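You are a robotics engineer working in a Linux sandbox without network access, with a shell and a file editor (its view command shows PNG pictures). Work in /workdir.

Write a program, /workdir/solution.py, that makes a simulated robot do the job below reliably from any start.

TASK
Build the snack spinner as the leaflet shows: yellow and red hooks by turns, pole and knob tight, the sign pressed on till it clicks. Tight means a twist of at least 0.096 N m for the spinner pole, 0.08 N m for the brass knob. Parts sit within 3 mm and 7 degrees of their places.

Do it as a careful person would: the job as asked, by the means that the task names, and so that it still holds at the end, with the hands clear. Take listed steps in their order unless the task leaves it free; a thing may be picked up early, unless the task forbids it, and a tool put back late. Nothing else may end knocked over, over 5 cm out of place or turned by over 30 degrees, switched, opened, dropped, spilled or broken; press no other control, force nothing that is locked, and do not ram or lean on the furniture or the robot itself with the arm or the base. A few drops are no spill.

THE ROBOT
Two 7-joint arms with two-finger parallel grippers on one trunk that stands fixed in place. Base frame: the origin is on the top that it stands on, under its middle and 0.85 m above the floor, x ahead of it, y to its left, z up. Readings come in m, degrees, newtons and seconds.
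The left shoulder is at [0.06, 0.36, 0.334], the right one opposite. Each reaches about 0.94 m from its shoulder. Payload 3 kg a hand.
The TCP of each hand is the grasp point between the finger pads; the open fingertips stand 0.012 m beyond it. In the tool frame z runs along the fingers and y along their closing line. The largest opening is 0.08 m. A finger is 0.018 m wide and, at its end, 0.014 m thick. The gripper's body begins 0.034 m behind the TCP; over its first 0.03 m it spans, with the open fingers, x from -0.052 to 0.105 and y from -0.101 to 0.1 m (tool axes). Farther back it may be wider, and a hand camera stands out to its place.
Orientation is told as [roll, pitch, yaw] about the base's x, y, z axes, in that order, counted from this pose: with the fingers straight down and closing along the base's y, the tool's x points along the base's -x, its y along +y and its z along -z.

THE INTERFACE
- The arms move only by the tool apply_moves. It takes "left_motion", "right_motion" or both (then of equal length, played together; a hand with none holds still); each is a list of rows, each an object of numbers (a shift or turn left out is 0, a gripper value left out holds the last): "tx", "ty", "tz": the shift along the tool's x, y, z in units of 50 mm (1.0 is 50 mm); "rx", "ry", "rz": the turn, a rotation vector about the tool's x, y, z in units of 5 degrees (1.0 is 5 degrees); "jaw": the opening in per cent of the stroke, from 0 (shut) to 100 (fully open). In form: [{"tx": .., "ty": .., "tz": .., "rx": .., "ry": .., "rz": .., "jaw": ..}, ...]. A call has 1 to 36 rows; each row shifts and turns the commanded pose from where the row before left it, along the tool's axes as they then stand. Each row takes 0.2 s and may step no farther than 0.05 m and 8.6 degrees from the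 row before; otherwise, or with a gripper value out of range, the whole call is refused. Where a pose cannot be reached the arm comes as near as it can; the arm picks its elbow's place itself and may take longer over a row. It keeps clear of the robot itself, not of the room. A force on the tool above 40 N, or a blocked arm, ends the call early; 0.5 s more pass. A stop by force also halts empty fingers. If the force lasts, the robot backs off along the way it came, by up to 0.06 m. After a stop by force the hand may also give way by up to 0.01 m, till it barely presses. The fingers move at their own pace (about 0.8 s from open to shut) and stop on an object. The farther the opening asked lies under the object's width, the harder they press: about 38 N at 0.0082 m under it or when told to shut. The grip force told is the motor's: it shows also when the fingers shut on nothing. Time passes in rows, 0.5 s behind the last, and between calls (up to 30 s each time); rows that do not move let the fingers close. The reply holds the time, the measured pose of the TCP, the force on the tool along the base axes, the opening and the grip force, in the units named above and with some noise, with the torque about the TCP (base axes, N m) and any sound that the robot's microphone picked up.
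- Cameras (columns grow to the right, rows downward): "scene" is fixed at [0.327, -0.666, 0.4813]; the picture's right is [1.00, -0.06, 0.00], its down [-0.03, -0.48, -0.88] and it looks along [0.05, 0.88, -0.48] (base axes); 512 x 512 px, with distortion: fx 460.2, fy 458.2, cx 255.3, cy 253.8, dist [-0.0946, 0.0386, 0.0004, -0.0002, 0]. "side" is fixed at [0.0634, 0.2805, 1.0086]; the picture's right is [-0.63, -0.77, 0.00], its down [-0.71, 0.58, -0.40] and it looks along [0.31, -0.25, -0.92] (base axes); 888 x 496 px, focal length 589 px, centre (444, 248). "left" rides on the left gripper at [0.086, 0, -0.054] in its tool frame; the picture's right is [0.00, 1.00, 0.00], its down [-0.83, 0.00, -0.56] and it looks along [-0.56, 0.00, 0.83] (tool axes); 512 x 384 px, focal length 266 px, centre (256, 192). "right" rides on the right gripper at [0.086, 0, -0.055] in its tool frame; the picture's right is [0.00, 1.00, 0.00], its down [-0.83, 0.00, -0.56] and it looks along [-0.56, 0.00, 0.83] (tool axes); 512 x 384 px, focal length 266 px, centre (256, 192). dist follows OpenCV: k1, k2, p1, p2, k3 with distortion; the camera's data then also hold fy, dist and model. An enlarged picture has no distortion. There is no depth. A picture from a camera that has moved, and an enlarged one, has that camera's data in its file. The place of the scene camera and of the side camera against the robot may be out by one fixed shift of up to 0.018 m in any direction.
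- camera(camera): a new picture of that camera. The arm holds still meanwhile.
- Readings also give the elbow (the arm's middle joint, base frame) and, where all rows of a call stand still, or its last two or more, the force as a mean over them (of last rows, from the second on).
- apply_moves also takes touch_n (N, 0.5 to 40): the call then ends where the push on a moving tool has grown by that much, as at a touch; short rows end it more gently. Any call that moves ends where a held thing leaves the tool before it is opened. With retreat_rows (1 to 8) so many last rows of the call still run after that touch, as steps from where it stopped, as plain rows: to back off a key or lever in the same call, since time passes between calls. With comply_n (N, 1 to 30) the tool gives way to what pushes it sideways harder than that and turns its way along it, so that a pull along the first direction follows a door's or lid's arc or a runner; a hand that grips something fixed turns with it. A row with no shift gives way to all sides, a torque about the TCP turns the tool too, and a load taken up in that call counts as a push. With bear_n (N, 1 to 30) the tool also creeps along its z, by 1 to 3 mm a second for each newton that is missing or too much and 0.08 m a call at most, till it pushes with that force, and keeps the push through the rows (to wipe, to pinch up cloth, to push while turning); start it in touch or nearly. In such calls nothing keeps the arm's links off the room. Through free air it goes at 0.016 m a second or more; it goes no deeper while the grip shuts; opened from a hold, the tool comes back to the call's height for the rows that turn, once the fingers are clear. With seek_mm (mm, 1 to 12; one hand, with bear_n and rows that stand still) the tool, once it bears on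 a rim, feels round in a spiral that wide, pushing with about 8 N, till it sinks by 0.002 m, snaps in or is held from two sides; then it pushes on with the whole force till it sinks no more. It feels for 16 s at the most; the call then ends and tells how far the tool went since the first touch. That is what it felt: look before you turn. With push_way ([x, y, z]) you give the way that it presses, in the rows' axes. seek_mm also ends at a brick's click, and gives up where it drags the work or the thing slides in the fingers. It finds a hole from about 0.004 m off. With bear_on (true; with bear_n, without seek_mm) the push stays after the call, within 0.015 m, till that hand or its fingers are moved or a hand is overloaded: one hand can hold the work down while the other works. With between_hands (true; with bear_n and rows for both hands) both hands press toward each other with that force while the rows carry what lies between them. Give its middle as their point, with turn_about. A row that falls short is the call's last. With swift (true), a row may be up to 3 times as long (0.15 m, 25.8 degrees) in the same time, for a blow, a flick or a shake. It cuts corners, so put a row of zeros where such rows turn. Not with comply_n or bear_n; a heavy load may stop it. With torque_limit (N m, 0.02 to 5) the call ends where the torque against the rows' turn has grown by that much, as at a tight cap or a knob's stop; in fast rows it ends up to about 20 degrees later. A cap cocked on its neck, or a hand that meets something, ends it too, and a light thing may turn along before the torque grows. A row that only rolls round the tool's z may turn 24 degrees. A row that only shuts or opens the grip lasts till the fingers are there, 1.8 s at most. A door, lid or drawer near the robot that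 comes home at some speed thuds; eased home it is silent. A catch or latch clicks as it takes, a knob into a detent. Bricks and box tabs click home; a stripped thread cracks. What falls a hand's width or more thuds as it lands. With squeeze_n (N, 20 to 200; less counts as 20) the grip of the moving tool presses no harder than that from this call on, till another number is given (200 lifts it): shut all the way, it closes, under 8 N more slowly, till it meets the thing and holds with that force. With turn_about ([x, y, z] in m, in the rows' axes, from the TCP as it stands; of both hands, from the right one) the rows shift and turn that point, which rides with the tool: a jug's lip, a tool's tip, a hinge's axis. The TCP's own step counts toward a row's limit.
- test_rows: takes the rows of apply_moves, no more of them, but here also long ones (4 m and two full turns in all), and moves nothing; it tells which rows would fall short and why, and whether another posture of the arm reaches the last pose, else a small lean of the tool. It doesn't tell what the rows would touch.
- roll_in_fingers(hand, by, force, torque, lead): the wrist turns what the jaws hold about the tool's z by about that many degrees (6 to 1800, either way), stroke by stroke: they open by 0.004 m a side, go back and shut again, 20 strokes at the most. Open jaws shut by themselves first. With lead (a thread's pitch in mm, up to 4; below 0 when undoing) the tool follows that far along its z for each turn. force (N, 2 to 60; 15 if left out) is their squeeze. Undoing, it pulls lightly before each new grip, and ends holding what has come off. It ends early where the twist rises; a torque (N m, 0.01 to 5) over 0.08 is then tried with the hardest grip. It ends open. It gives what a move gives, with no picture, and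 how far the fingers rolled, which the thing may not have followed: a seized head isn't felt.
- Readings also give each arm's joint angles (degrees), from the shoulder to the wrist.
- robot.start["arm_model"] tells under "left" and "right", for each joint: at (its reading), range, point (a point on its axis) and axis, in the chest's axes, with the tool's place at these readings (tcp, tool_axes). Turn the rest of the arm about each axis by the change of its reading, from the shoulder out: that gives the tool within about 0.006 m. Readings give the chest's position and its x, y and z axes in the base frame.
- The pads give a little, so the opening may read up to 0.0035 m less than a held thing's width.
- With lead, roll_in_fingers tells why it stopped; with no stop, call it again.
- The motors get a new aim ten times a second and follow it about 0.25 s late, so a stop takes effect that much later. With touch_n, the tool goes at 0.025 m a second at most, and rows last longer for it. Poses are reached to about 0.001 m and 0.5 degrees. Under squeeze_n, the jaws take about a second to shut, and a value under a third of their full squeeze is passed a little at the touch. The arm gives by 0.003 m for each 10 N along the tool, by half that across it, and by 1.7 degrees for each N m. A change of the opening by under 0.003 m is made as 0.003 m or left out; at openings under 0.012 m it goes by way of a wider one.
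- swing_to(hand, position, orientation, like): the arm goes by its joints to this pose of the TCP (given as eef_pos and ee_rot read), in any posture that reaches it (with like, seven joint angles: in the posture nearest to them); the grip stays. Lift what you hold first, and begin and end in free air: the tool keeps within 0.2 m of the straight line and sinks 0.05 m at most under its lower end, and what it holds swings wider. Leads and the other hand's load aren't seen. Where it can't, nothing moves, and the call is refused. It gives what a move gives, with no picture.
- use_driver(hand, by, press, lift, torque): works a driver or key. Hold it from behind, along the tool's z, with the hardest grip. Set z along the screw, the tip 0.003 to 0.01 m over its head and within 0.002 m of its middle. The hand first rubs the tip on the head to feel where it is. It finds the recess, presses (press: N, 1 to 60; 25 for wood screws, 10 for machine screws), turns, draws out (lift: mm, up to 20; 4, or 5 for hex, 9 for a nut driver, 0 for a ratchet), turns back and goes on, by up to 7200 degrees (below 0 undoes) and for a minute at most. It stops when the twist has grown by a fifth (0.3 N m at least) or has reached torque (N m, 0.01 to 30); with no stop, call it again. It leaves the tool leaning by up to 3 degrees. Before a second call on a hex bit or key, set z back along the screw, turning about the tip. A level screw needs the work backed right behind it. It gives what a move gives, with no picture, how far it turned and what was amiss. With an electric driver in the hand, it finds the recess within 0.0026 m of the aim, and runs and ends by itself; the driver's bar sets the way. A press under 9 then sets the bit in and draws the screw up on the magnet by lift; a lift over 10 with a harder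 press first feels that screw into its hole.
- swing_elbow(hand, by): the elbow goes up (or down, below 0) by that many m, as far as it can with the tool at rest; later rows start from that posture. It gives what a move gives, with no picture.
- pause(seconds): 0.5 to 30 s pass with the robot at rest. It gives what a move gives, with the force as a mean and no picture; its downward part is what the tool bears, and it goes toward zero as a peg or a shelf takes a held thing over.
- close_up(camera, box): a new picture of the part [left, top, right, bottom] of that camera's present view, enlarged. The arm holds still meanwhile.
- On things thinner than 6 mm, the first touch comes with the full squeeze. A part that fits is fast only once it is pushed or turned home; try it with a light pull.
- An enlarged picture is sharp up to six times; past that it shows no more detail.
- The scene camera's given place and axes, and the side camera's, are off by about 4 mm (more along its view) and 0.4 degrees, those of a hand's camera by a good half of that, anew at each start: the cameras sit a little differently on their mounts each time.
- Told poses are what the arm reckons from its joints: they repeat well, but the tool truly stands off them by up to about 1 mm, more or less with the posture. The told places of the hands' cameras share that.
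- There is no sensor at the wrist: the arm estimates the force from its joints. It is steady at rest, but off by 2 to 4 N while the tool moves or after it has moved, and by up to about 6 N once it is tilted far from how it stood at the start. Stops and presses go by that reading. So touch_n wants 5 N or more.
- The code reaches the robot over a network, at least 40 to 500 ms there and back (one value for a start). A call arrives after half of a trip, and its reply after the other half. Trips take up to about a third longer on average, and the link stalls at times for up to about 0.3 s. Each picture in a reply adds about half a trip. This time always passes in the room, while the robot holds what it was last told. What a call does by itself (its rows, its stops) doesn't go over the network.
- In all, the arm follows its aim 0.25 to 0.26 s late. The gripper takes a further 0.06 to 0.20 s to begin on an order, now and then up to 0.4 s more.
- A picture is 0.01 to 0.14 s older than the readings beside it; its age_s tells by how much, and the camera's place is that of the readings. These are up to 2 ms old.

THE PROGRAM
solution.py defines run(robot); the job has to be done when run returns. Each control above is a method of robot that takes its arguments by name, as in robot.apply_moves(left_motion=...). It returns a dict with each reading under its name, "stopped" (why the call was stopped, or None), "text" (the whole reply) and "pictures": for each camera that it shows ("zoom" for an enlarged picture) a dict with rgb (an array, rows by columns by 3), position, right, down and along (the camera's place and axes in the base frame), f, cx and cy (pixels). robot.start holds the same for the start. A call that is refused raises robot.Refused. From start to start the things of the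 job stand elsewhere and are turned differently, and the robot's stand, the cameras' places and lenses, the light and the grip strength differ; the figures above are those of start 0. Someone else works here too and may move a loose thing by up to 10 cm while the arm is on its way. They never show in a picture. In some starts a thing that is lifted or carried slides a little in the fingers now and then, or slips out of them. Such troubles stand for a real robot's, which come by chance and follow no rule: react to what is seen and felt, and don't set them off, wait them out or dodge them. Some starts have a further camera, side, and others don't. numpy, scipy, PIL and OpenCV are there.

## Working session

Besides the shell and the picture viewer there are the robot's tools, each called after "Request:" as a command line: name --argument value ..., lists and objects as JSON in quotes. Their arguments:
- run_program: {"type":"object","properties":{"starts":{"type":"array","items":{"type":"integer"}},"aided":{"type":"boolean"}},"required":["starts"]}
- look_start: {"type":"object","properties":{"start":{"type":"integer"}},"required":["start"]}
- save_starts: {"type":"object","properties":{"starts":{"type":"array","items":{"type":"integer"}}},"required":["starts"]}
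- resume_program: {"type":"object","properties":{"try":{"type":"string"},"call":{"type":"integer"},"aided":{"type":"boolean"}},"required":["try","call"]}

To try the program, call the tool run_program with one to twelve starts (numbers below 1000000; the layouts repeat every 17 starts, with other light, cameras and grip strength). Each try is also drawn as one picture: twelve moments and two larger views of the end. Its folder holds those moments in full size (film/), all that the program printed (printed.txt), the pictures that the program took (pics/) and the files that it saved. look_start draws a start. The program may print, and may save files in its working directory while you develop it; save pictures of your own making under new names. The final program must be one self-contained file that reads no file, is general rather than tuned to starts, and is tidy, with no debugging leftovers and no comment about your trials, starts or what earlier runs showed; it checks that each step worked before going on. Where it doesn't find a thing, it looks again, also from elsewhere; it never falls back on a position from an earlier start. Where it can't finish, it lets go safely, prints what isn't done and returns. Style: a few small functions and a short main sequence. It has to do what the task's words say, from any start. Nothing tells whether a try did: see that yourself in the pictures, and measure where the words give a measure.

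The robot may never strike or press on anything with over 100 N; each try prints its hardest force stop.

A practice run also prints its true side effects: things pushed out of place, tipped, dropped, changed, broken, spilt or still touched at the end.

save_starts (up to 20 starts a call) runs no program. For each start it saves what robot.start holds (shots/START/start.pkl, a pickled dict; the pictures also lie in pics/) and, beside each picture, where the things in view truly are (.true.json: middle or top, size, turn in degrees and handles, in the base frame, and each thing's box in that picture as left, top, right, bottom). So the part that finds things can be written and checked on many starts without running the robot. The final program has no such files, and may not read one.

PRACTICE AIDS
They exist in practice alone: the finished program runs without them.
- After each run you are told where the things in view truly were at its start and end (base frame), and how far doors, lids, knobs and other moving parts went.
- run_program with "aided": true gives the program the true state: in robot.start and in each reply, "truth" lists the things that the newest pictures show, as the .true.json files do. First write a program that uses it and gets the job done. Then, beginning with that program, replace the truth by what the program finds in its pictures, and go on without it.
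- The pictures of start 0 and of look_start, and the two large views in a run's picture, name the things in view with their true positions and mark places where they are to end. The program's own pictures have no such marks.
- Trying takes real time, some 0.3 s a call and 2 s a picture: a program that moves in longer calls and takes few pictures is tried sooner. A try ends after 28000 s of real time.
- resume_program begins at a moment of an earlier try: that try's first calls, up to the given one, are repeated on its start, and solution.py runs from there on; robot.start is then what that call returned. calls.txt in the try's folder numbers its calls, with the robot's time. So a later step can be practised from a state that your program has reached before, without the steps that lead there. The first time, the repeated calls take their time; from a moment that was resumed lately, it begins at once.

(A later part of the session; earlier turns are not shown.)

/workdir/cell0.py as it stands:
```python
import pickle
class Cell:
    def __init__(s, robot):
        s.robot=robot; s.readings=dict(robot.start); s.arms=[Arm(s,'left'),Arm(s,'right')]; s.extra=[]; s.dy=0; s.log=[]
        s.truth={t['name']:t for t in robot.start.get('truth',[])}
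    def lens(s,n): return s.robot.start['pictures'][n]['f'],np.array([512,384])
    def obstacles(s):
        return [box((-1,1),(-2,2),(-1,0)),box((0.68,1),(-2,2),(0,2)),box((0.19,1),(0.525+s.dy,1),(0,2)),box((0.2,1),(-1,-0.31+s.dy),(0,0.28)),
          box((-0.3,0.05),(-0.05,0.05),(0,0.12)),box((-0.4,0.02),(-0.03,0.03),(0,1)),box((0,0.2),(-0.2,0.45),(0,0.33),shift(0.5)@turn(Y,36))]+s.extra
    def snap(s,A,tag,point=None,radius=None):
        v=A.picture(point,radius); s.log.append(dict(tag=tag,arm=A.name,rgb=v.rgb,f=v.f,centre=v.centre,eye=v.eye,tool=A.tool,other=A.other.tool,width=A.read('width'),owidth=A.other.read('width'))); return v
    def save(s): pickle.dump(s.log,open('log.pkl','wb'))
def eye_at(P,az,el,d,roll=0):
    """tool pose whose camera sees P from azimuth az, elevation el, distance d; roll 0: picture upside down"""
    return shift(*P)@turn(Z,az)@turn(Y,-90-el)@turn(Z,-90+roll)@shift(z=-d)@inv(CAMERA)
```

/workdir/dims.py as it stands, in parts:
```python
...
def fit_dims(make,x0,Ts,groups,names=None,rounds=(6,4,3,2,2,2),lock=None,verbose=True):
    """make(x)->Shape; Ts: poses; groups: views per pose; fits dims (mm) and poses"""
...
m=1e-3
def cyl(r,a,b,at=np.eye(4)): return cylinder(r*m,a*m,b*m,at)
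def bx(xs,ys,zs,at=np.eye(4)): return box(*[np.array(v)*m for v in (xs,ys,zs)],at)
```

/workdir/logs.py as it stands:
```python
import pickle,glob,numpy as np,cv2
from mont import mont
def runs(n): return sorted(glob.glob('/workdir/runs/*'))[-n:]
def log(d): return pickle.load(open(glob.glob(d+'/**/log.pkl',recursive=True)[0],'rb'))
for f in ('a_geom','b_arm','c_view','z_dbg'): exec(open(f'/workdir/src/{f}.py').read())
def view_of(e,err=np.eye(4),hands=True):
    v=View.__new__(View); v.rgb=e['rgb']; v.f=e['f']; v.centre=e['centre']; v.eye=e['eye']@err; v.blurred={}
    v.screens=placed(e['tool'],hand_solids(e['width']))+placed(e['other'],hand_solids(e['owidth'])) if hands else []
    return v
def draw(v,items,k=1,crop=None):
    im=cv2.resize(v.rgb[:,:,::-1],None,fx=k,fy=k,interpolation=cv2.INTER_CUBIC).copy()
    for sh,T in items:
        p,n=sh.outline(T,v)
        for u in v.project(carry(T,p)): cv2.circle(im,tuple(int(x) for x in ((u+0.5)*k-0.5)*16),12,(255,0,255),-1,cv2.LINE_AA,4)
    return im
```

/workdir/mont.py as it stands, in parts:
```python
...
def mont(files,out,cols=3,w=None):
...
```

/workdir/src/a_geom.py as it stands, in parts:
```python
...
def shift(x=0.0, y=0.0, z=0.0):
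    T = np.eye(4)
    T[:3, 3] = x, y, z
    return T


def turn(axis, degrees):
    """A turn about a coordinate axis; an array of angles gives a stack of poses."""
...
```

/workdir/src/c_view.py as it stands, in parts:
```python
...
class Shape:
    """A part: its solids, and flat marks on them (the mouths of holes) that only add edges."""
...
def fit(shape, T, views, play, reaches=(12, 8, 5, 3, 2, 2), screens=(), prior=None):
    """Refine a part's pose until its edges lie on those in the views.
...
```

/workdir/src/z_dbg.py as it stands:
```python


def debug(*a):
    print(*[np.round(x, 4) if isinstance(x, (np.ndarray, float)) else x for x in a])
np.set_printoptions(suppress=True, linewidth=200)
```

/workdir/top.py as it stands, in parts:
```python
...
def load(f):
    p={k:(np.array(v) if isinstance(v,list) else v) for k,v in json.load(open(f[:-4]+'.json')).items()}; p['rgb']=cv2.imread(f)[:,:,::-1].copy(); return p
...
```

View /tmp/m.png

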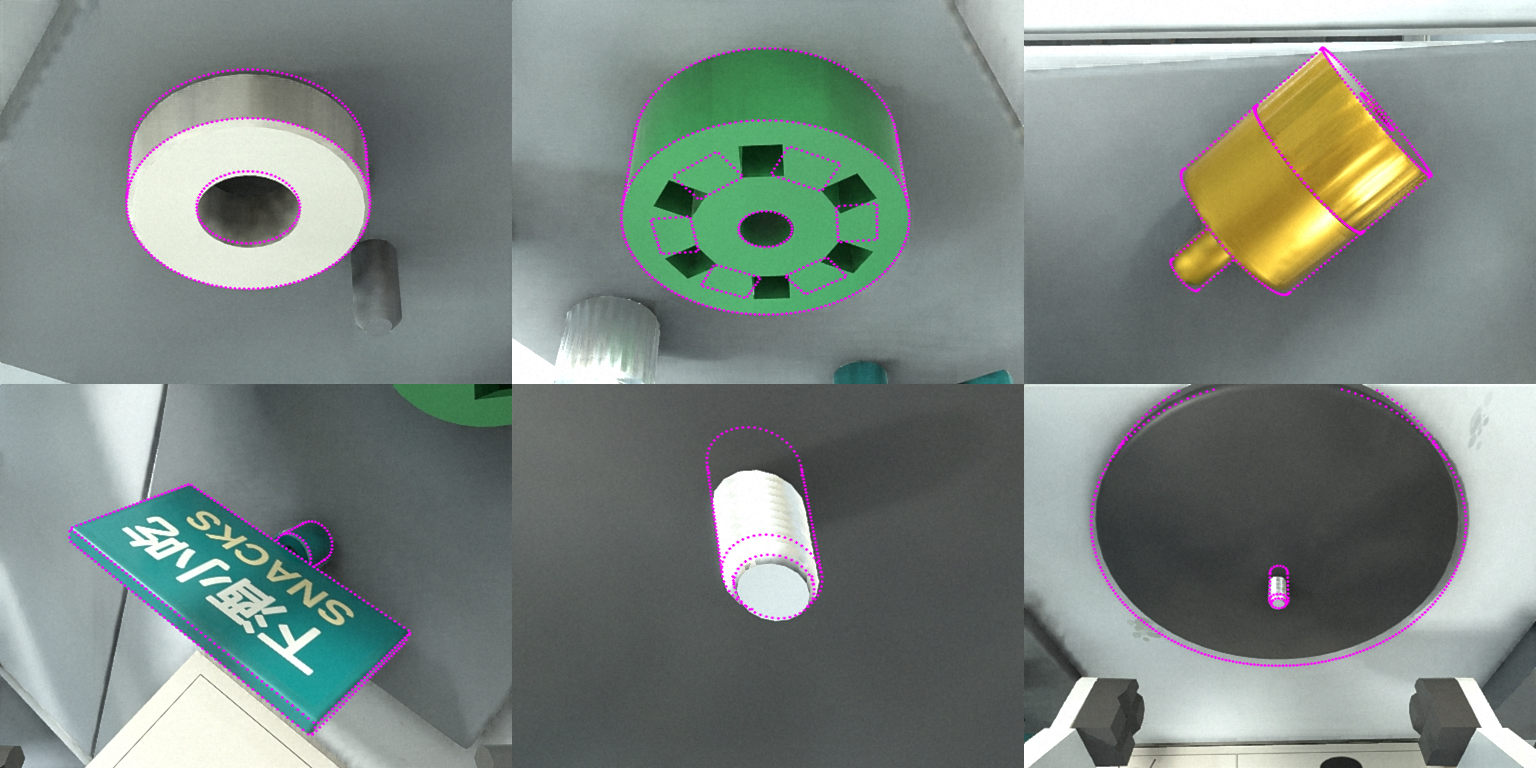

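```bash
cd /workdir; cat > t.py <<'E'
from dims import *
ERR=pickle.load(open('err.pkl','rb'))
ims=[]
def each(make,x0,T,vs,names,play,lock=None,show=1):
    Ts=[fit(make(x0),T,[v],play,(20,12,8,5,3))[0] for v in vs]
    x,Ts=fit_dims(make,x0,Ts,[[v] for v in vs],names,lock=lock,rounds=(6,4,3,2,2,2,2)); ims.append(draw(vs[show],[(make(x),Ts[show])]))
for d in ('runs/008_start3','runs/008_start20'):
    l=log(d); V=lambda tag:[view_of(e,ERR[d,'right']) for e in l if e['tag']==tag and e['arm']=='right']
    each(lambda x:Shape([cyl(13,x[1],8-x[1]),cyl(x[2],0,8)],[cyl(x[0],8,8)]),[5.3,0.6,12.4],shift(0.259,-0.153,0.01),V('bearing ring'),['r','c','R2'],[2e-3]*3+[0,0,0],lock=[3,4,5])
    each(lambda x:Shape([cyl(29,0,22)],[cyl(x[0],22,22)]+[bx((x[1]-x[2],x[1]+x[2]),(-x[3],x[3]),(22,22),turn(Z,60*k)) for k in range(6)]),[5.5,19,4,4],shift(0.356,-0.095,0.01)@turn(Z,-87),V('spinner hub'),['r','hole r','hx','hy'],[2e-3]*3+[0,0,3],lock=[3,4])
    each(lambda x:Shape([cyl(13,0,x[0]),cyl(x[1],x[0],x[2]),cyl(x[3],x[2],x[4])],[cyl(x[5],0,0)]),[14,13,29,3.2,40,3],shift(0.325,-0.174,0.023)@turn(Z,39)@turn(Y,90)@shift(z=-0.0205),V('brass knob'),['h1','R2','h2','pin','h','hole'],[2e-3]*3+[3,0,0],lock=[4,5],show=0)
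    each(lambda x:Shape([cyl(x[0],0,x[1]),bx((-44,44),(-x[2],x[2]),(x[3],x[4]))]),[7.3,13,2.5,14,64],shift(0.447,-0.116,0.01)@turn(Z,-87),V('snack sign'),['R','h1','t','z0','z1'],[2e-3]*3+[0,0,2],lock=[3,4],show=2)
    each(lambda x:Shape([cyl(4,x[0],x[1]),cyl(x[2],x[0]+1,36)]),[22,34.5,3],shift(0.274,0.104,0.0),V('stud'),['h1','h2','r2'],[1e-3]*3+[0,0,0],lock=[3,4,5],show=3)
    vs=V('spinner foot'); f=lambda x:Shape([cyl(85,x[0],x[1]),cyl(x[2],0,22),cyl(4,22,35)])
    x,Ts=fit_dims(f,[1,20,83],[shift(0.274,0.1036,0)],[vs],lock=[2,3,4,5]); ims.append(draw(vs[2],[(f(x),Ts[0])]))
    v=V('board')[0]
mont(ims[:6],'/tmp/m.png',3)
l=log('runs/008_start3')
mont([e['rgb'][:,:,::-1] for e in l if e['tag']=='finger'][:4],'/tmp/m2.png',2)
for e in l:
    if e['tag']=='finger': print(e['width'],e['f'],e['centre'])
E
python3 t.py
```

```text
{'r': 5.49, 'c': 0.6, 'R2': 12.38} q 0.86 [array([ 258.6, -152.8,    9.7]), array([ 258.5, -152.3,   10. ]), array([ 258.5, -152.3,   10. ])]
{'r': 5.45, 'hole r': 19.02, 'hx': 4.0, 'hy': 4.0} q 0.93 [array([356.1, -95.5,   9.7]), array([356.2, -94.9,   9.7]), array([356.2, -95.1,   9.7])]
{'h1': 13.96, 'R2': 12.97, 'h2': 29.19, 'pin': 3.27, 'h': 40.6, 'hole': 1.36} q 0.65 [array([ 309.7, -187.2,   22.2]), array([ 309.5, -187.1,   22.4]), array([ 309.5, -187. ,   22.5])]
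{'R': 7.08, 'h1': 14.52, 't': 2.15, 'z0': 14.58, 'z1': 64.63} q 0.8 [array([ 446.9, -115.8,   12.4]), array([ 447.5, -116.1,    8.5]), array([ 446.2, -115.6,   10.2])]
{'h1': 22.65, 'h2': 33.77, 'r2': 2.96} q 0.83 [array([273.3, 103.7,   0.9]), array([273. , 103.3,   0.8]), array([271.8, 103.2,   2.8])]
{0: 1.16, 1: 15.88, 2: 82.52} q 0.34 [array([274. , 103.7,  -0. ])]
{'r': 5.51, 'c': 0.59, 'R2': 12.37} q 0.86 [array([ 258.3, -153. ,   10.2]), array([ 258.6, -152.8,   10.4]), array([ 258.6, -152.8,   10.4])]
{'r': 5.47, 'hole r': 19.0, 'hx': 4.02, 'hy': 4.02} q 0.9 [array([355.8, -95.6,  10.1]), array([356.3, -95.7,  10.1]), array([355.9, -95.7,  10.4])]
{'h1': 13.94, 'R2': 12.97, 'h2': 29.18, 'pin': 3.26, 'h': 39.44, 'hole': 1.27} q 0.66 [array([ 308.8, -187.4,   23.6]), array([ 309.2, -187.1,   23.1]), array([ 309.2, -187. ,   23.2])]
{'R': 7.72, 'h1': 14.72, 't': 3.02, 'z0': 15.31, 'z1': 64.09} q 0.77 [array([ 447.5, -116. ,    6.5]), array([ 448.4, -116.6,    7.7]), array([ 448.3, -118.3,    6.9])]
{'h1': 22.49, 'h2': 33.84, 'r2': 2.96} q 0.87 [array([273.7, 102.7,   0.7]), array([274. , 103.1,   0.8]), array([272.7, 102.6,   1.4])]
{0: 5.86, 1: 16.56, 2: 82.72} q 0.33 [array([274.3, 103.8,  -0. ])]
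0.0296 1089.7 [ 511.5 -244.7]
0.0296 1089.7 [   3.6 -244.7]
0.0802 1089.7 [ 810.5 -244.7]
0.0802 1089.7 [-295.4 -244.7]
0.0304 1089.7 [ 511.5 -244.7]
0.0304 1089.7 [   3.6 -244.7]
0.0802 1089.7 [ 810.5 -244.7]
0.0802 1089.7 [-295.4 -244.7]
```

View /tmp/m.png

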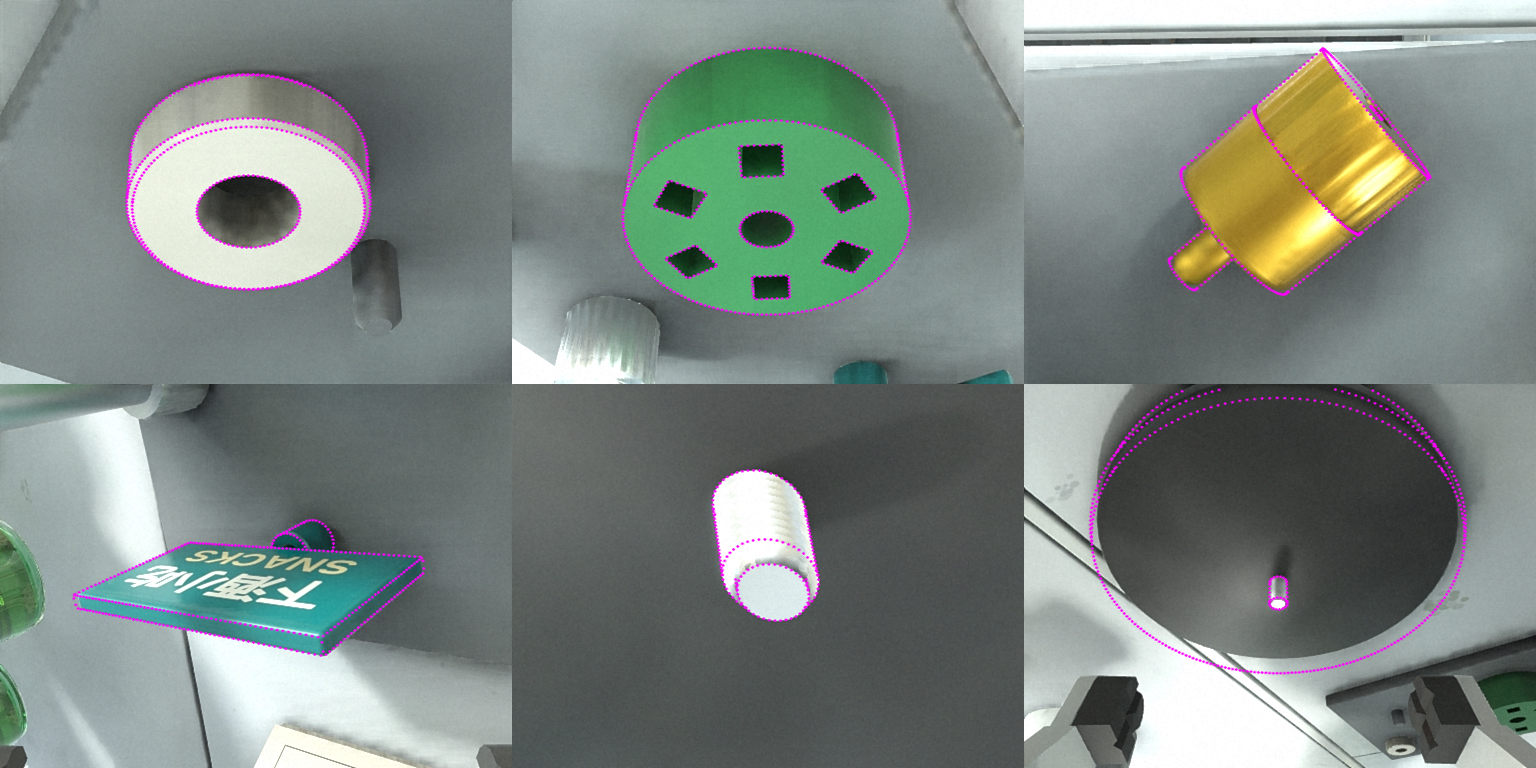

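View /tmp/m2.png

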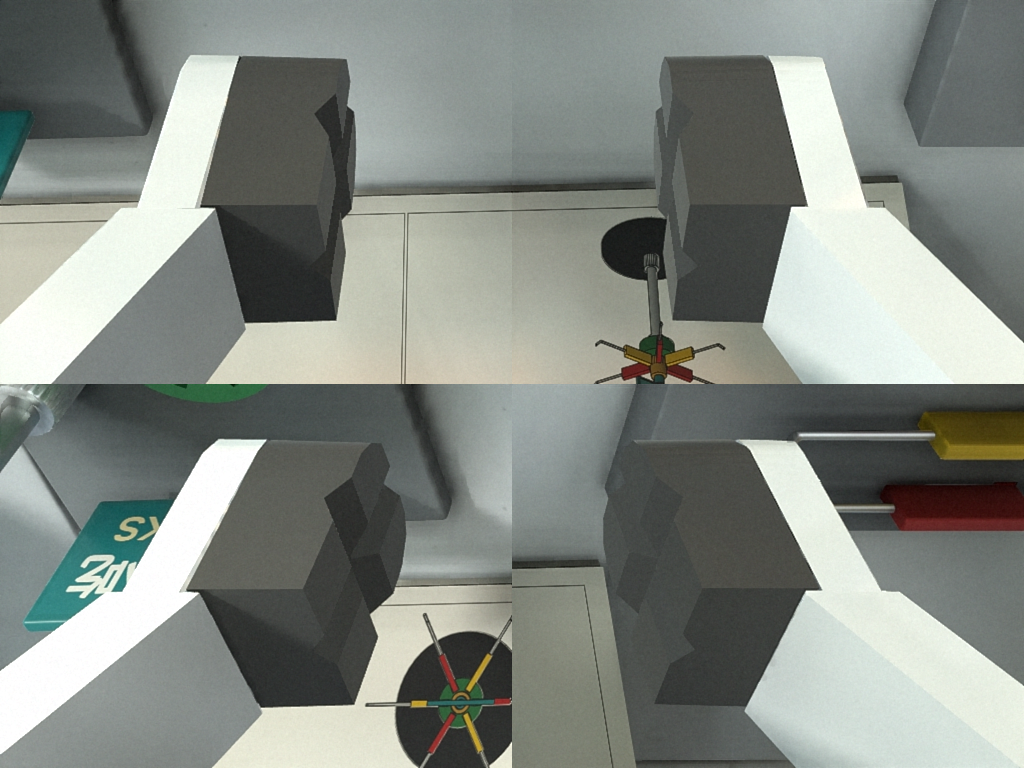

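```bash
cd /workdir && ls && cat mk.sh && cat src/a_geom.py && cat src/b_arm.py
```

```text
base.py
cal.py
cell0.py
dims.py
e1.py
err.pkl
kin.py
last.sh
logs.py
mk.sh
mont.py
pics
runs
shots
solution.py
src
start0
t.py
tools_sum.py
top.py
cd /workdir; cat src/a_geom.py src/b_arm.py src/c_view.py src/z_dbg.py cell0.py $1 > solution.py
import itertools

import cv2
import numpy as np
from scipy.spatial.transform import Rotation

inv, norm = np.linalg.inv, np.linalg.norm
X, Y, Z = 0, 1, 2
UP = np.array([0.0, 0.0, 1.0])
RANDOM = np.random.default_rng(0)


class Trouble(Exception):
    """A step did not work out."""


# ---------------------------------------------------------------- poses and solids

def shift(x=0.0, y=0.0, z=0.0):
    T = np.eye(4)
    T[:3, 3] = x, y, z
    return T


def turn(axis, degrees):
    """A turn about a coordinate axis; an array of angles gives a stack of poses."""
    a = np.radians(degrees)
    i, j = (axis + 1) % 3, (axis + 2) % 3
    T = np.zeros(np.shape(a) + (4, 4)) + np.eye(4)
    T[..., i, i] = T[..., j, j] = np.cos(a)
    T[..., j, i], T[..., i, j] = np.sin(a), -np.sin(a)
    return T


def pose(position, rotvec=(0, 0, 0)):
    T = shift(*position)
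    T[:3, :3] = Rotation.from_rotvec(rotvec).as_matrix()
    return T


def rotvec_of(T):
    return Rotation.from_matrix(T[:3, :3]).as_rotvec()


def carry(T, points):
    """Points moved by a pose, or by each of a stack of poses."""
    return np.asarray(points) @ np.swapaxes(T[..., :3, :3], -1, -2) + T[..., None, :3, 3]


def unit(v):
    return v / (norm(v, axis=-1, keepdims=True) + 1e-12)


def heading(v):
    return np.degrees(np.arctan2(v[1], v[0]))


def angle_between(a, b):
    return np.degrees(np.arccos(np.clip(unit(a) @ unit(b), -1, 1)))


def box(xs, ys, zs, at=np.eye(4)):
    low, high = np.array([xs, ys, zs], float).T
    return at @ shift(*(low + high) / 2), (high - low) / 2, False


def cylinder(radius, z0, z1, at=np.eye(4)):
    return at @ shift(z=(z0 + z1) / 2), np.array([radius, radius, (z1 - z0) / 2]), True


def placed(T, solids):
    return [(T @ at, half, is_round) for at, half, is_round in solids]


def distance(points, solids):
    """Signed distance from each point to the nearest of the solids."""
    best = np.full(points.shape[:-1], 9.0)
    for at, half, is_round in solids:
        p = (points - at[:3, 3]) @ at[:3, :3]
        x, y, z = p[..., 0], p[..., 1], p[..., 2]
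        gaps = [np.hypot(x, y) - half[0]] if is_round else [abs(x) - half[0], abs(y) - half[1]]
        gaps.append(abs(z) - half[2])
        outside = np.sqrt(sum(np.maximum(g, 0) ** 2 for g in gaps))
        best = np.minimum(best, outside + np.minimum(np.maximum.reduce(gaps), 0))
    return best


DOWN = turn(Y, 180)  # the tool with its fingers straight down


# ---------------------------------------------------------------- the arms

UPPER_ARM, FOREARM, WRIST = np.array([[0.0825, 0, 0.316], [-0.0825, 0, 0.384], [-0.088, 0, 0.207]])
CAMERA = shift(0.086, 0, -0.0545) @ turn(Y, -34.15) @ turn(Z, 90)  # x right, y down, z ahead

# Balls (x, y, z, radius) that wrap each link, with some room to spare.
COLUMN_BALLS = [(0, 0, z, 0.066) for z in np.linspace(-0.27, -0.07, 6)] + [(0, 0.06, 0, 0.07), (0, -0.06, 0, 0.07), (0, 0, -0.325, 0.09)]
UPPER_BALLS = [(0, 0, 0.08, 0.08), (0, 0, 0.16, 0.075), (0.03, 0, 0.24, 0.075),
               (0.0825, 0.05, 0.316, 0.075), (0.0825, -0.05, 0.316, 0.075)]
FORE_BALLS = [(-0.07, 0, 0.07, 0.075), (-0.0825, 0, 0.14, 0.075), (-0.0825, 0, 0.22, 0.085), (-0.0825, 0, 0.3, 0.085)]
WRIST_BALLS = [(0, 0.04, 0, 0.065), (0, -0.04, 0, 0.065), (-0.088, 0, -0.03, 0.06)]
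HAND_BALLS = ([(0, y, z, 0.026) for y in np.linspace(-0.082, 0.082, 9) for z in (-0.055, -0.083)]
              + [(-0.039, 0, z, 0.022) for z in (-0.06, -0.08)] + [(0.09, 0, -0.071, 0.026), (0.055, 0, -0.085, 0.015)]
              + [(0, 0, z, 0.052) for z in (-0.14, -0.18, -0.22)] + [(0.05, 0.05, -0.125, 0.03), (0.05, -0.05, -0.125, 0.03)])
SPARE = 0.04  # clearance beyond this is worth nothing more


def hand_balls(opening, load=()):
    tips = [(x, s * (opening / 2 + y), 0.009, 0.003) for s in (-1, 1) for x in (-0.006, 0.006) for y in (0.003, 0.011)]
    fingers = [(0, s * (opening / 2 + y), z, r) for s in (-1, 1) for y, z, r in ((0.007, 0, 0.01), (0.016, -0.02, 0.014))]
    return np.array(HAND_BALLS + tips + fingers + list(load))


def hand_solids(opening):
    """The fingers and the palm, as far as they may hide things from a camera."""
    solids = [box((-0.021, 0.021), (-0.102, 0.102), (-0.1, -0.034))]
    for side in turn(Z, [0, 180]) @ shift(y=opening / 2):
        solids += [box((-0.0095, 0.0095), (0, 0.0145), (-0.007, 0.0125), side),
                   box((-0.011, 0.011), (0.006, 0.027), (-0.035, -0.006), side)]
    return solids


def balls_around(solids):
    """Balls strung along the longest side of each solid."""
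    balls = []
    for at, half, _ in solids:
        long, radius = half.argmax(), np.sort(half)[1]
        reach = half[long] - radius
        for s in np.linspace(-reach, reach, int(2 * reach / 0.02) + 2):
            balls.append((*(at[:3, 3] + s * at[:3, long]), radius))
    return balls


def moved_balls(T, balls):
    balls = np.asarray(balls)
    centres = carry(T, balls[:, :3])
    return np.concatenate([centres, np.broadcast_to(balls[:, 3:], centres.shape[:-1] + (1,))], -1)


def ball_gap(a, b):
    """Least gap between two sets of balls, for each posture."""
    squares = (a[..., :, None, :3] ** 2).sum(-1) + (b[..., None, :, :3] ** 2).sum(-1) - 2 * a[..., :3] @ np.swapaxes(b[..., :3], -1, -2)
    return (np.sqrt(abs(squares)) - a[..., :, None, 3] - b[..., None, :, 3]).min((-1, -2))


class Arm:
    """One arm: its readings, kinematics, path planning and camera."""

    def __init__(self, cell, name):
        model = cell.readings["arm_model"][name]
        self.cell, self.robot, self.name = cell, cell.robot, name
        self.base = shift(*np.add(model["point"][0], cell.readings["chest position"]))
        self.sign = np.sign(model["axis"][0][2])
        self.low, self.high = np.array(model["range"], float).T
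        self.camera_error = np.eye(4)
        self.load = []  # the solids that the hand carries, in the tool frame

    def read(self, key):
        return np.array(self.cell.readings[f"{self.name}_{key}"], float)

    @property
    def joints(self):
        return self.read("joint angles")

    @property
    def tool(self):
        roll, pitch, yaw = self.read("ee_rot")
        return shift(*self.read("eef_pos")) @ turn(Z, yaw) @ turn(Y, pitch) @ turn(X, roll) @ DOWN

    @property
    def other(self):
        return next(arm for arm in self.cell.arms if arm is not self)

    def links(self, q):
        """Poses of the upper arm, the forearm, the wrist and the tool."""
        a, b, c, d, e, f, g = np.moveaxis(q, -1, 0)
        upper = self.base @ turn(Z, self.sign * a) @ turn(Y, b) @ turn(Z, self.sign * c)
        fore = upper @ shift(*UPPER_ARM) @ turn(Y, d)
        wrist = fore @ shift(*FOREARM) @ turn(Z, self.sign * e) @ turn(Y, f)
        return upper, fore, wrist, wrist @ shift(*WRIST) @ turn(Z, self.sign * g)

    def postures(self, tool, step=8.0):
        """All postures that put the tool there, one for every few degrees of the last joint."""
        q7 = np.tile(np.arange(self.low[6], self.high[6], step), 2)
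        wrist = inv(self.base) @ tool @ turn(Z, -self.sign * q7) @ shift(*-WRIST)
        span, a, b = wrist[:, :3, 3], norm(UPPER_ARM), norm(FOREARM)
        with np.errstate(invalid="ignore"):
            q4 = np.degrees(np.arccos(((span ** 2).sum(1) - a * a - b * b) / (2 * a * b))) + angle_between(UPPER_ARM, FOREARM)
            in_fore = turn(Y, -q4)[:, :3, :3] @ UPPER_ARM + FOREARM
            in_wrist = np.einsum("nij,ni->nj", wrist[:, :3, :3], span)
            q5 = np.degrees(np.arcsin(-in_wrist[:, 1] / in_fore[:, 0]))
        q5[len(q5) // 2:] = 180 - q5[len(q5) // 2:]
        q6 = np.degrees(np.arctan2(in_fore[:, 0] * np.cos(np.radians(q5)), in_fore[:, 2]) - np.arctan2(in_wrist[:, 0], in_wrist[:, 2]))
        upper = wrist @ turn(Y, -q6) @ turn(Z, -q5) @ turn(Y, -q4)
        q1, q3 = np.degrees([np.arctan2(upper[:, 1, 2], upper[:, 0, 2]), np.arctan2(upper[:, 2, 1], -upper[:, 2, 0])])
        q2 = np.degrees(np.arccos(np.clip(upper[:, 2, 2], -1, 1)))
        q = np.c_[self.sign * q1, q2, self.sign * q3, q4, self.sign * q5, q6, q7]
        q = np.r_[q, q * [1, -1, 1, 1, 1, 1, 1] + [180, 0, 180, 0, 0, 0, 0]]
        middle = (self.low + self.high) / 2
        q = (q - middle + 180) % 360 - 180 + middle
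        return q[self.slack(q) > 4]

    def slack(self, q):
        """Degrees left to the nearest joint limit."""
        return np.minimum(q - self.low, self.high - q).min(-1)

    def balls(self, q, hand):
        upper, fore, wrist, tool = self.links(q)
        column = self.base @ turn(Z, self.sign * q[..., 0])
        return [moved_balls(T, b) for T, b in ((column, COLUMN_BALLS), (upper, UPPER_BALLS), (fore, FORE_BALLS),
                                               (wrist, WRIST_BALLS), (tool, hand))]

    def hand(self, opening=None):
        return hand_balls(self.read("width") if opening is None else opening, balls_around(self.load))

    def clearance(self, q, hand, solids, alone=False):
        """How far these postures keep from the solids, from the arm itself and from the other arm."""
        column, upper, fore, wrist, hand = self.balls(q, hand)
        moving = np.concatenate([upper, fore, wrist, hand], -2)
        gaps = [(distance(moving[..., :3], solids) - moving[..., 3]).min(-1),
                ball_gap(hand, np.concatenate([column, upper], -2)), ball_gap(wrist, column) + 0.01, ball_gap(hand, fore[..., :3, :]) + 0.02]
        other = self.other.balls(self.other.joints, self.other.hand())
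        gaps.append(ball_gap(moving, other[0]))
        if not alone:
            gaps.append(ball_gap(moving, np.concatenate(other[1:])) - 0.015)
        return np.minimum.reduce(gaps)

    def ease(self, q):
        """A cost that is low for an open posture with the elbow up."""
        elbow = self.links(q)[1][..., :3, 3]
        return (3 * (0.66 - elbow[..., 2]) + 0.6 * np.maximum(0, 1 - self.slack(q) / 20) + (q[..., 4] / 120) ** 2
                + (q[..., 2] / 150) ** 2 + (q[..., 0] / 200) ** 2)

    def choose(self, tools, costs=None, opening=None, solids=None, onward=None, alone=False):
        """The reachable ones of these tool poses, best first, each as (cost, index, posture).

        With onward (a second pose for each), the straight way between the two has to be free too.
        """
        solids = self.cell.obstacles() if solids is None else solids
        hand, found = self.hand(opening), []
        costs = np.zeros(len(tools)) if costs is None else costs
        for i in np.argsort(costs, kind="stable"):
            if len(found) >= 4 and costs[i] > sorted(found)[3][0]:
                break
            way = np.array([tools[i]] if onward is None else list(between(tools[i], onward[i], 4)))
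            balls = moved_balls(way, hand)
            gap = (distance(balls[..., :3], solids) - balls[..., 3]).min()
            q = self.postures(tools[i]) if gap > 0 else []
            if len(q) == 0:
                continue
            q = q[np.argsort(self.ease(q))[:16]]
            cost, gap = self.ease(q), self.clearance(q, hand, solids, alone)
            if onward is not None:
                ends = self.postures(onward[i])
                if len(ends) == 0:
                    continue
                apart = abs(ends[None] - q[:, None]).max(-1)
                ends = ends[apart.argmin(1)]
                cost = np.maximum(cost, self.ease(ends)) + 9 * (apart.min(1) > 40)
                gap = np.minimum(gap, self.clearance(ends, hand, solids, alone))
            cost += costs[i] + 99 * (gap <= 0) + np.maximum(0, 1 - gap / SPARE) + norm(q - self.joints, axis=1) / 600
            if cost.min() < costs[i] + 9:
                found.append((cost.min(), i, q[cost.argmin()]))
        return sorted(found, key=lambda f: f[0])

    def route(self, goal, solids):
        """Postures that lead to the goal through free air: two random trees, joined and shortened."""
        hand, start = self.hand(), self.joints
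        ends = np.array([start, goal])
        gaps = self.clearance(ends, hand, solids)

        def free(a, b):
            q = np.linspace(a, b, int(abs(b - a).max() / 2.5) + 2)
            near_ends = gaps - 0.002 + norm(q[:, None] - ends, axis=-1) * 0.0003
            return (self.clearance(q, hand, solids) > np.minimum(0.012, near_ends.min(1))).all()

        trees = [[[start]], [[goal]]]
        path = [start, goal] if free(start, goal) else None
        for k in range(1500):
            if path:
                break
            mine, theirs = trees[k % 2], trees[1 - k % 2]
            aim = ends[RANDOM.integers(2)] + RANDOM.normal(0, 20 + k / 20, 7) + RANDOM.random() * (ends[1 - k % 2] - ends[k % 2]) * 0.5
            aim = np.clip(aim, self.low + 6, self.high - 6)
            branch = min(mine, key=lambda b: norm(b[-1] - aim))
            aim = branch[-1] + (aim - branch[-1]) * min(1, 45 / norm(aim - branch[-1]))
            if free(branch[-1], aim):
                mine.append(branch + [aim])
                meet = min(theirs, key=lambda b: norm(b[-1] - aim))
                if free(aim, meet[-1]):
                    path = (mine[-1] + meet[::-1])[::-1 if k % 2 else 1]
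        if not path:
            return None
        short = [0]
        while short[-1] < len(path) - 1:
            short.append(next(j for j in range(len(path) - 1, short[-1], -1) if j == short[-1] + 1 or free(path[short[-1]], path[j])))
        return [q for a, b in itertools.pairwise(short)
                for q in np.linspace(path[a], path[b], int(abs(path[b] - path[a])[:6].max() / 50) + 2)[1:]]

    def call(self, control, **arguments):
        self.cell.readings.update(getattr(self.robot, control)(**arguments))
        return self.cell.readings["stopped"]

    def swing(self, goal):
        """Go to a posture through free air; tell whether the arm got there."""
        for _ in range(3):
            path = self.route(goal, self.cell.obstacles())
            if path is None:
                return False
            try:
                for q in path:
                    T = self.links(q)[3]
                    angles = Rotation.from_matrix((T @ DOWN)[:3, :3]).as_euler("xyz", degrees=True)
                    stopped = self.call("swing_to", hand=self.name, position=T[:3, 3].tolist(), orientation=angles.tolist(), like=q.tolist())
                    if stopped:
                        raise Trouble(f"the {self.name} arm was stopped on its way: {stopped}")
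                return True
            except self.robot.Refused as e:
                debug("refused", self.name, q.round(), e)
                continue
        return False

    def go(self, tools, costs=None, **limits):
        """Swing to the best of these tool poses and tell which it was."""
        for _, i, q in self.choose(tools, costs, **limits)[:4]:
            if self.swing(q):
                return i
        raise Trouble(f"the {self.name} arm finds no way to where it is needed")

    def rows(self, rows, **options):
        return self.call("apply_moves", **{f"{self.name}_motion": rows}, **options)

    def move(self, tool, step=0.03, **options):
        """Go straight to a pose, by rows of at most that step; tell why the move stopped early, if it did."""
        change = inv(self.tool) @ tool
        count = min(36, int(max(norm(change[:3, 3]) / step, norm(rotvec_of(change)) / 0.12)) + 1)
        steps = [inv(a) @ b for a, b in itertools.pairwise(between(np.eye(4), change, count))]
        rows = [np.r_[T[:3, 3] / 0.05, np.degrees(rotvec_of(T)) / 5].tolist() for T in steps]
        return self.rows([dict(zip(("tx", "ty", "tz", "rx", "ry", "rz"), row)) for row in rows], **options)

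    def settle(self, tool):
        """Go to a pose in free air and take out what the arm falls short by."""
        for _ in range(4):
            error = inv(self.tool) @ tool
            if norm(error[:3, 3]) < 0.00025 and norm(rotvec_of(error)) < 0.003:
                break
            if self.move(tool):
                raise Trouble(f"the {self.name} hand was stopped: {self.cell.readings['stopped']}")

    @property
    def eye(self):
        """Where the hand's camera is."""
        return self.tool @ CAMERA @ self.camera_error

    def picture(self, point=None, radius=None):
        """A picture from the hand's camera; with a point, enlarged so that it just shows that radius round it."""
        if point is None:
            reply = self.robot.camera(camera=self.name)
        else:
            x, y, z = carry(inv(self.eye), [point])[0]
            f, size = self.cell.lens(self.name)
            half = size / 2 * np.clip(f * radius / z / (size[1] / 2), 1 / 6, 1)
            corner = np.clip(size / 2 + f * np.array([x, y]) / z - half, 0, size - 2 * half)
            reply = self.robot.close_up(camera=self.name, box=[int(v) for v in (*corner, *(corner.astype(int) + 2 * half))])
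        screens = [s for arm in self.cell.arms for s in placed(arm.tool, hand_solids(arm.read("width")))]
        return View(next(iter(reply["pictures"].values())), self.camera_error, screens)

    def jaws(self, opening, squeeze=200):
        self.rows([{"jaw": float(np.clip(opening / 0.08 * 100, 0, 100))}], squeeze_n=squeeze)
        return float(self.read("width"))


def between(a, b, count):
    """Evenly spaced poses from a to b, both included."""
    change = inv(a) @ b
    return (a @ pose(change[:3, 3] * s, rotvec_of(change) * s) for s in np.linspace(0, 1, count + 1))
```

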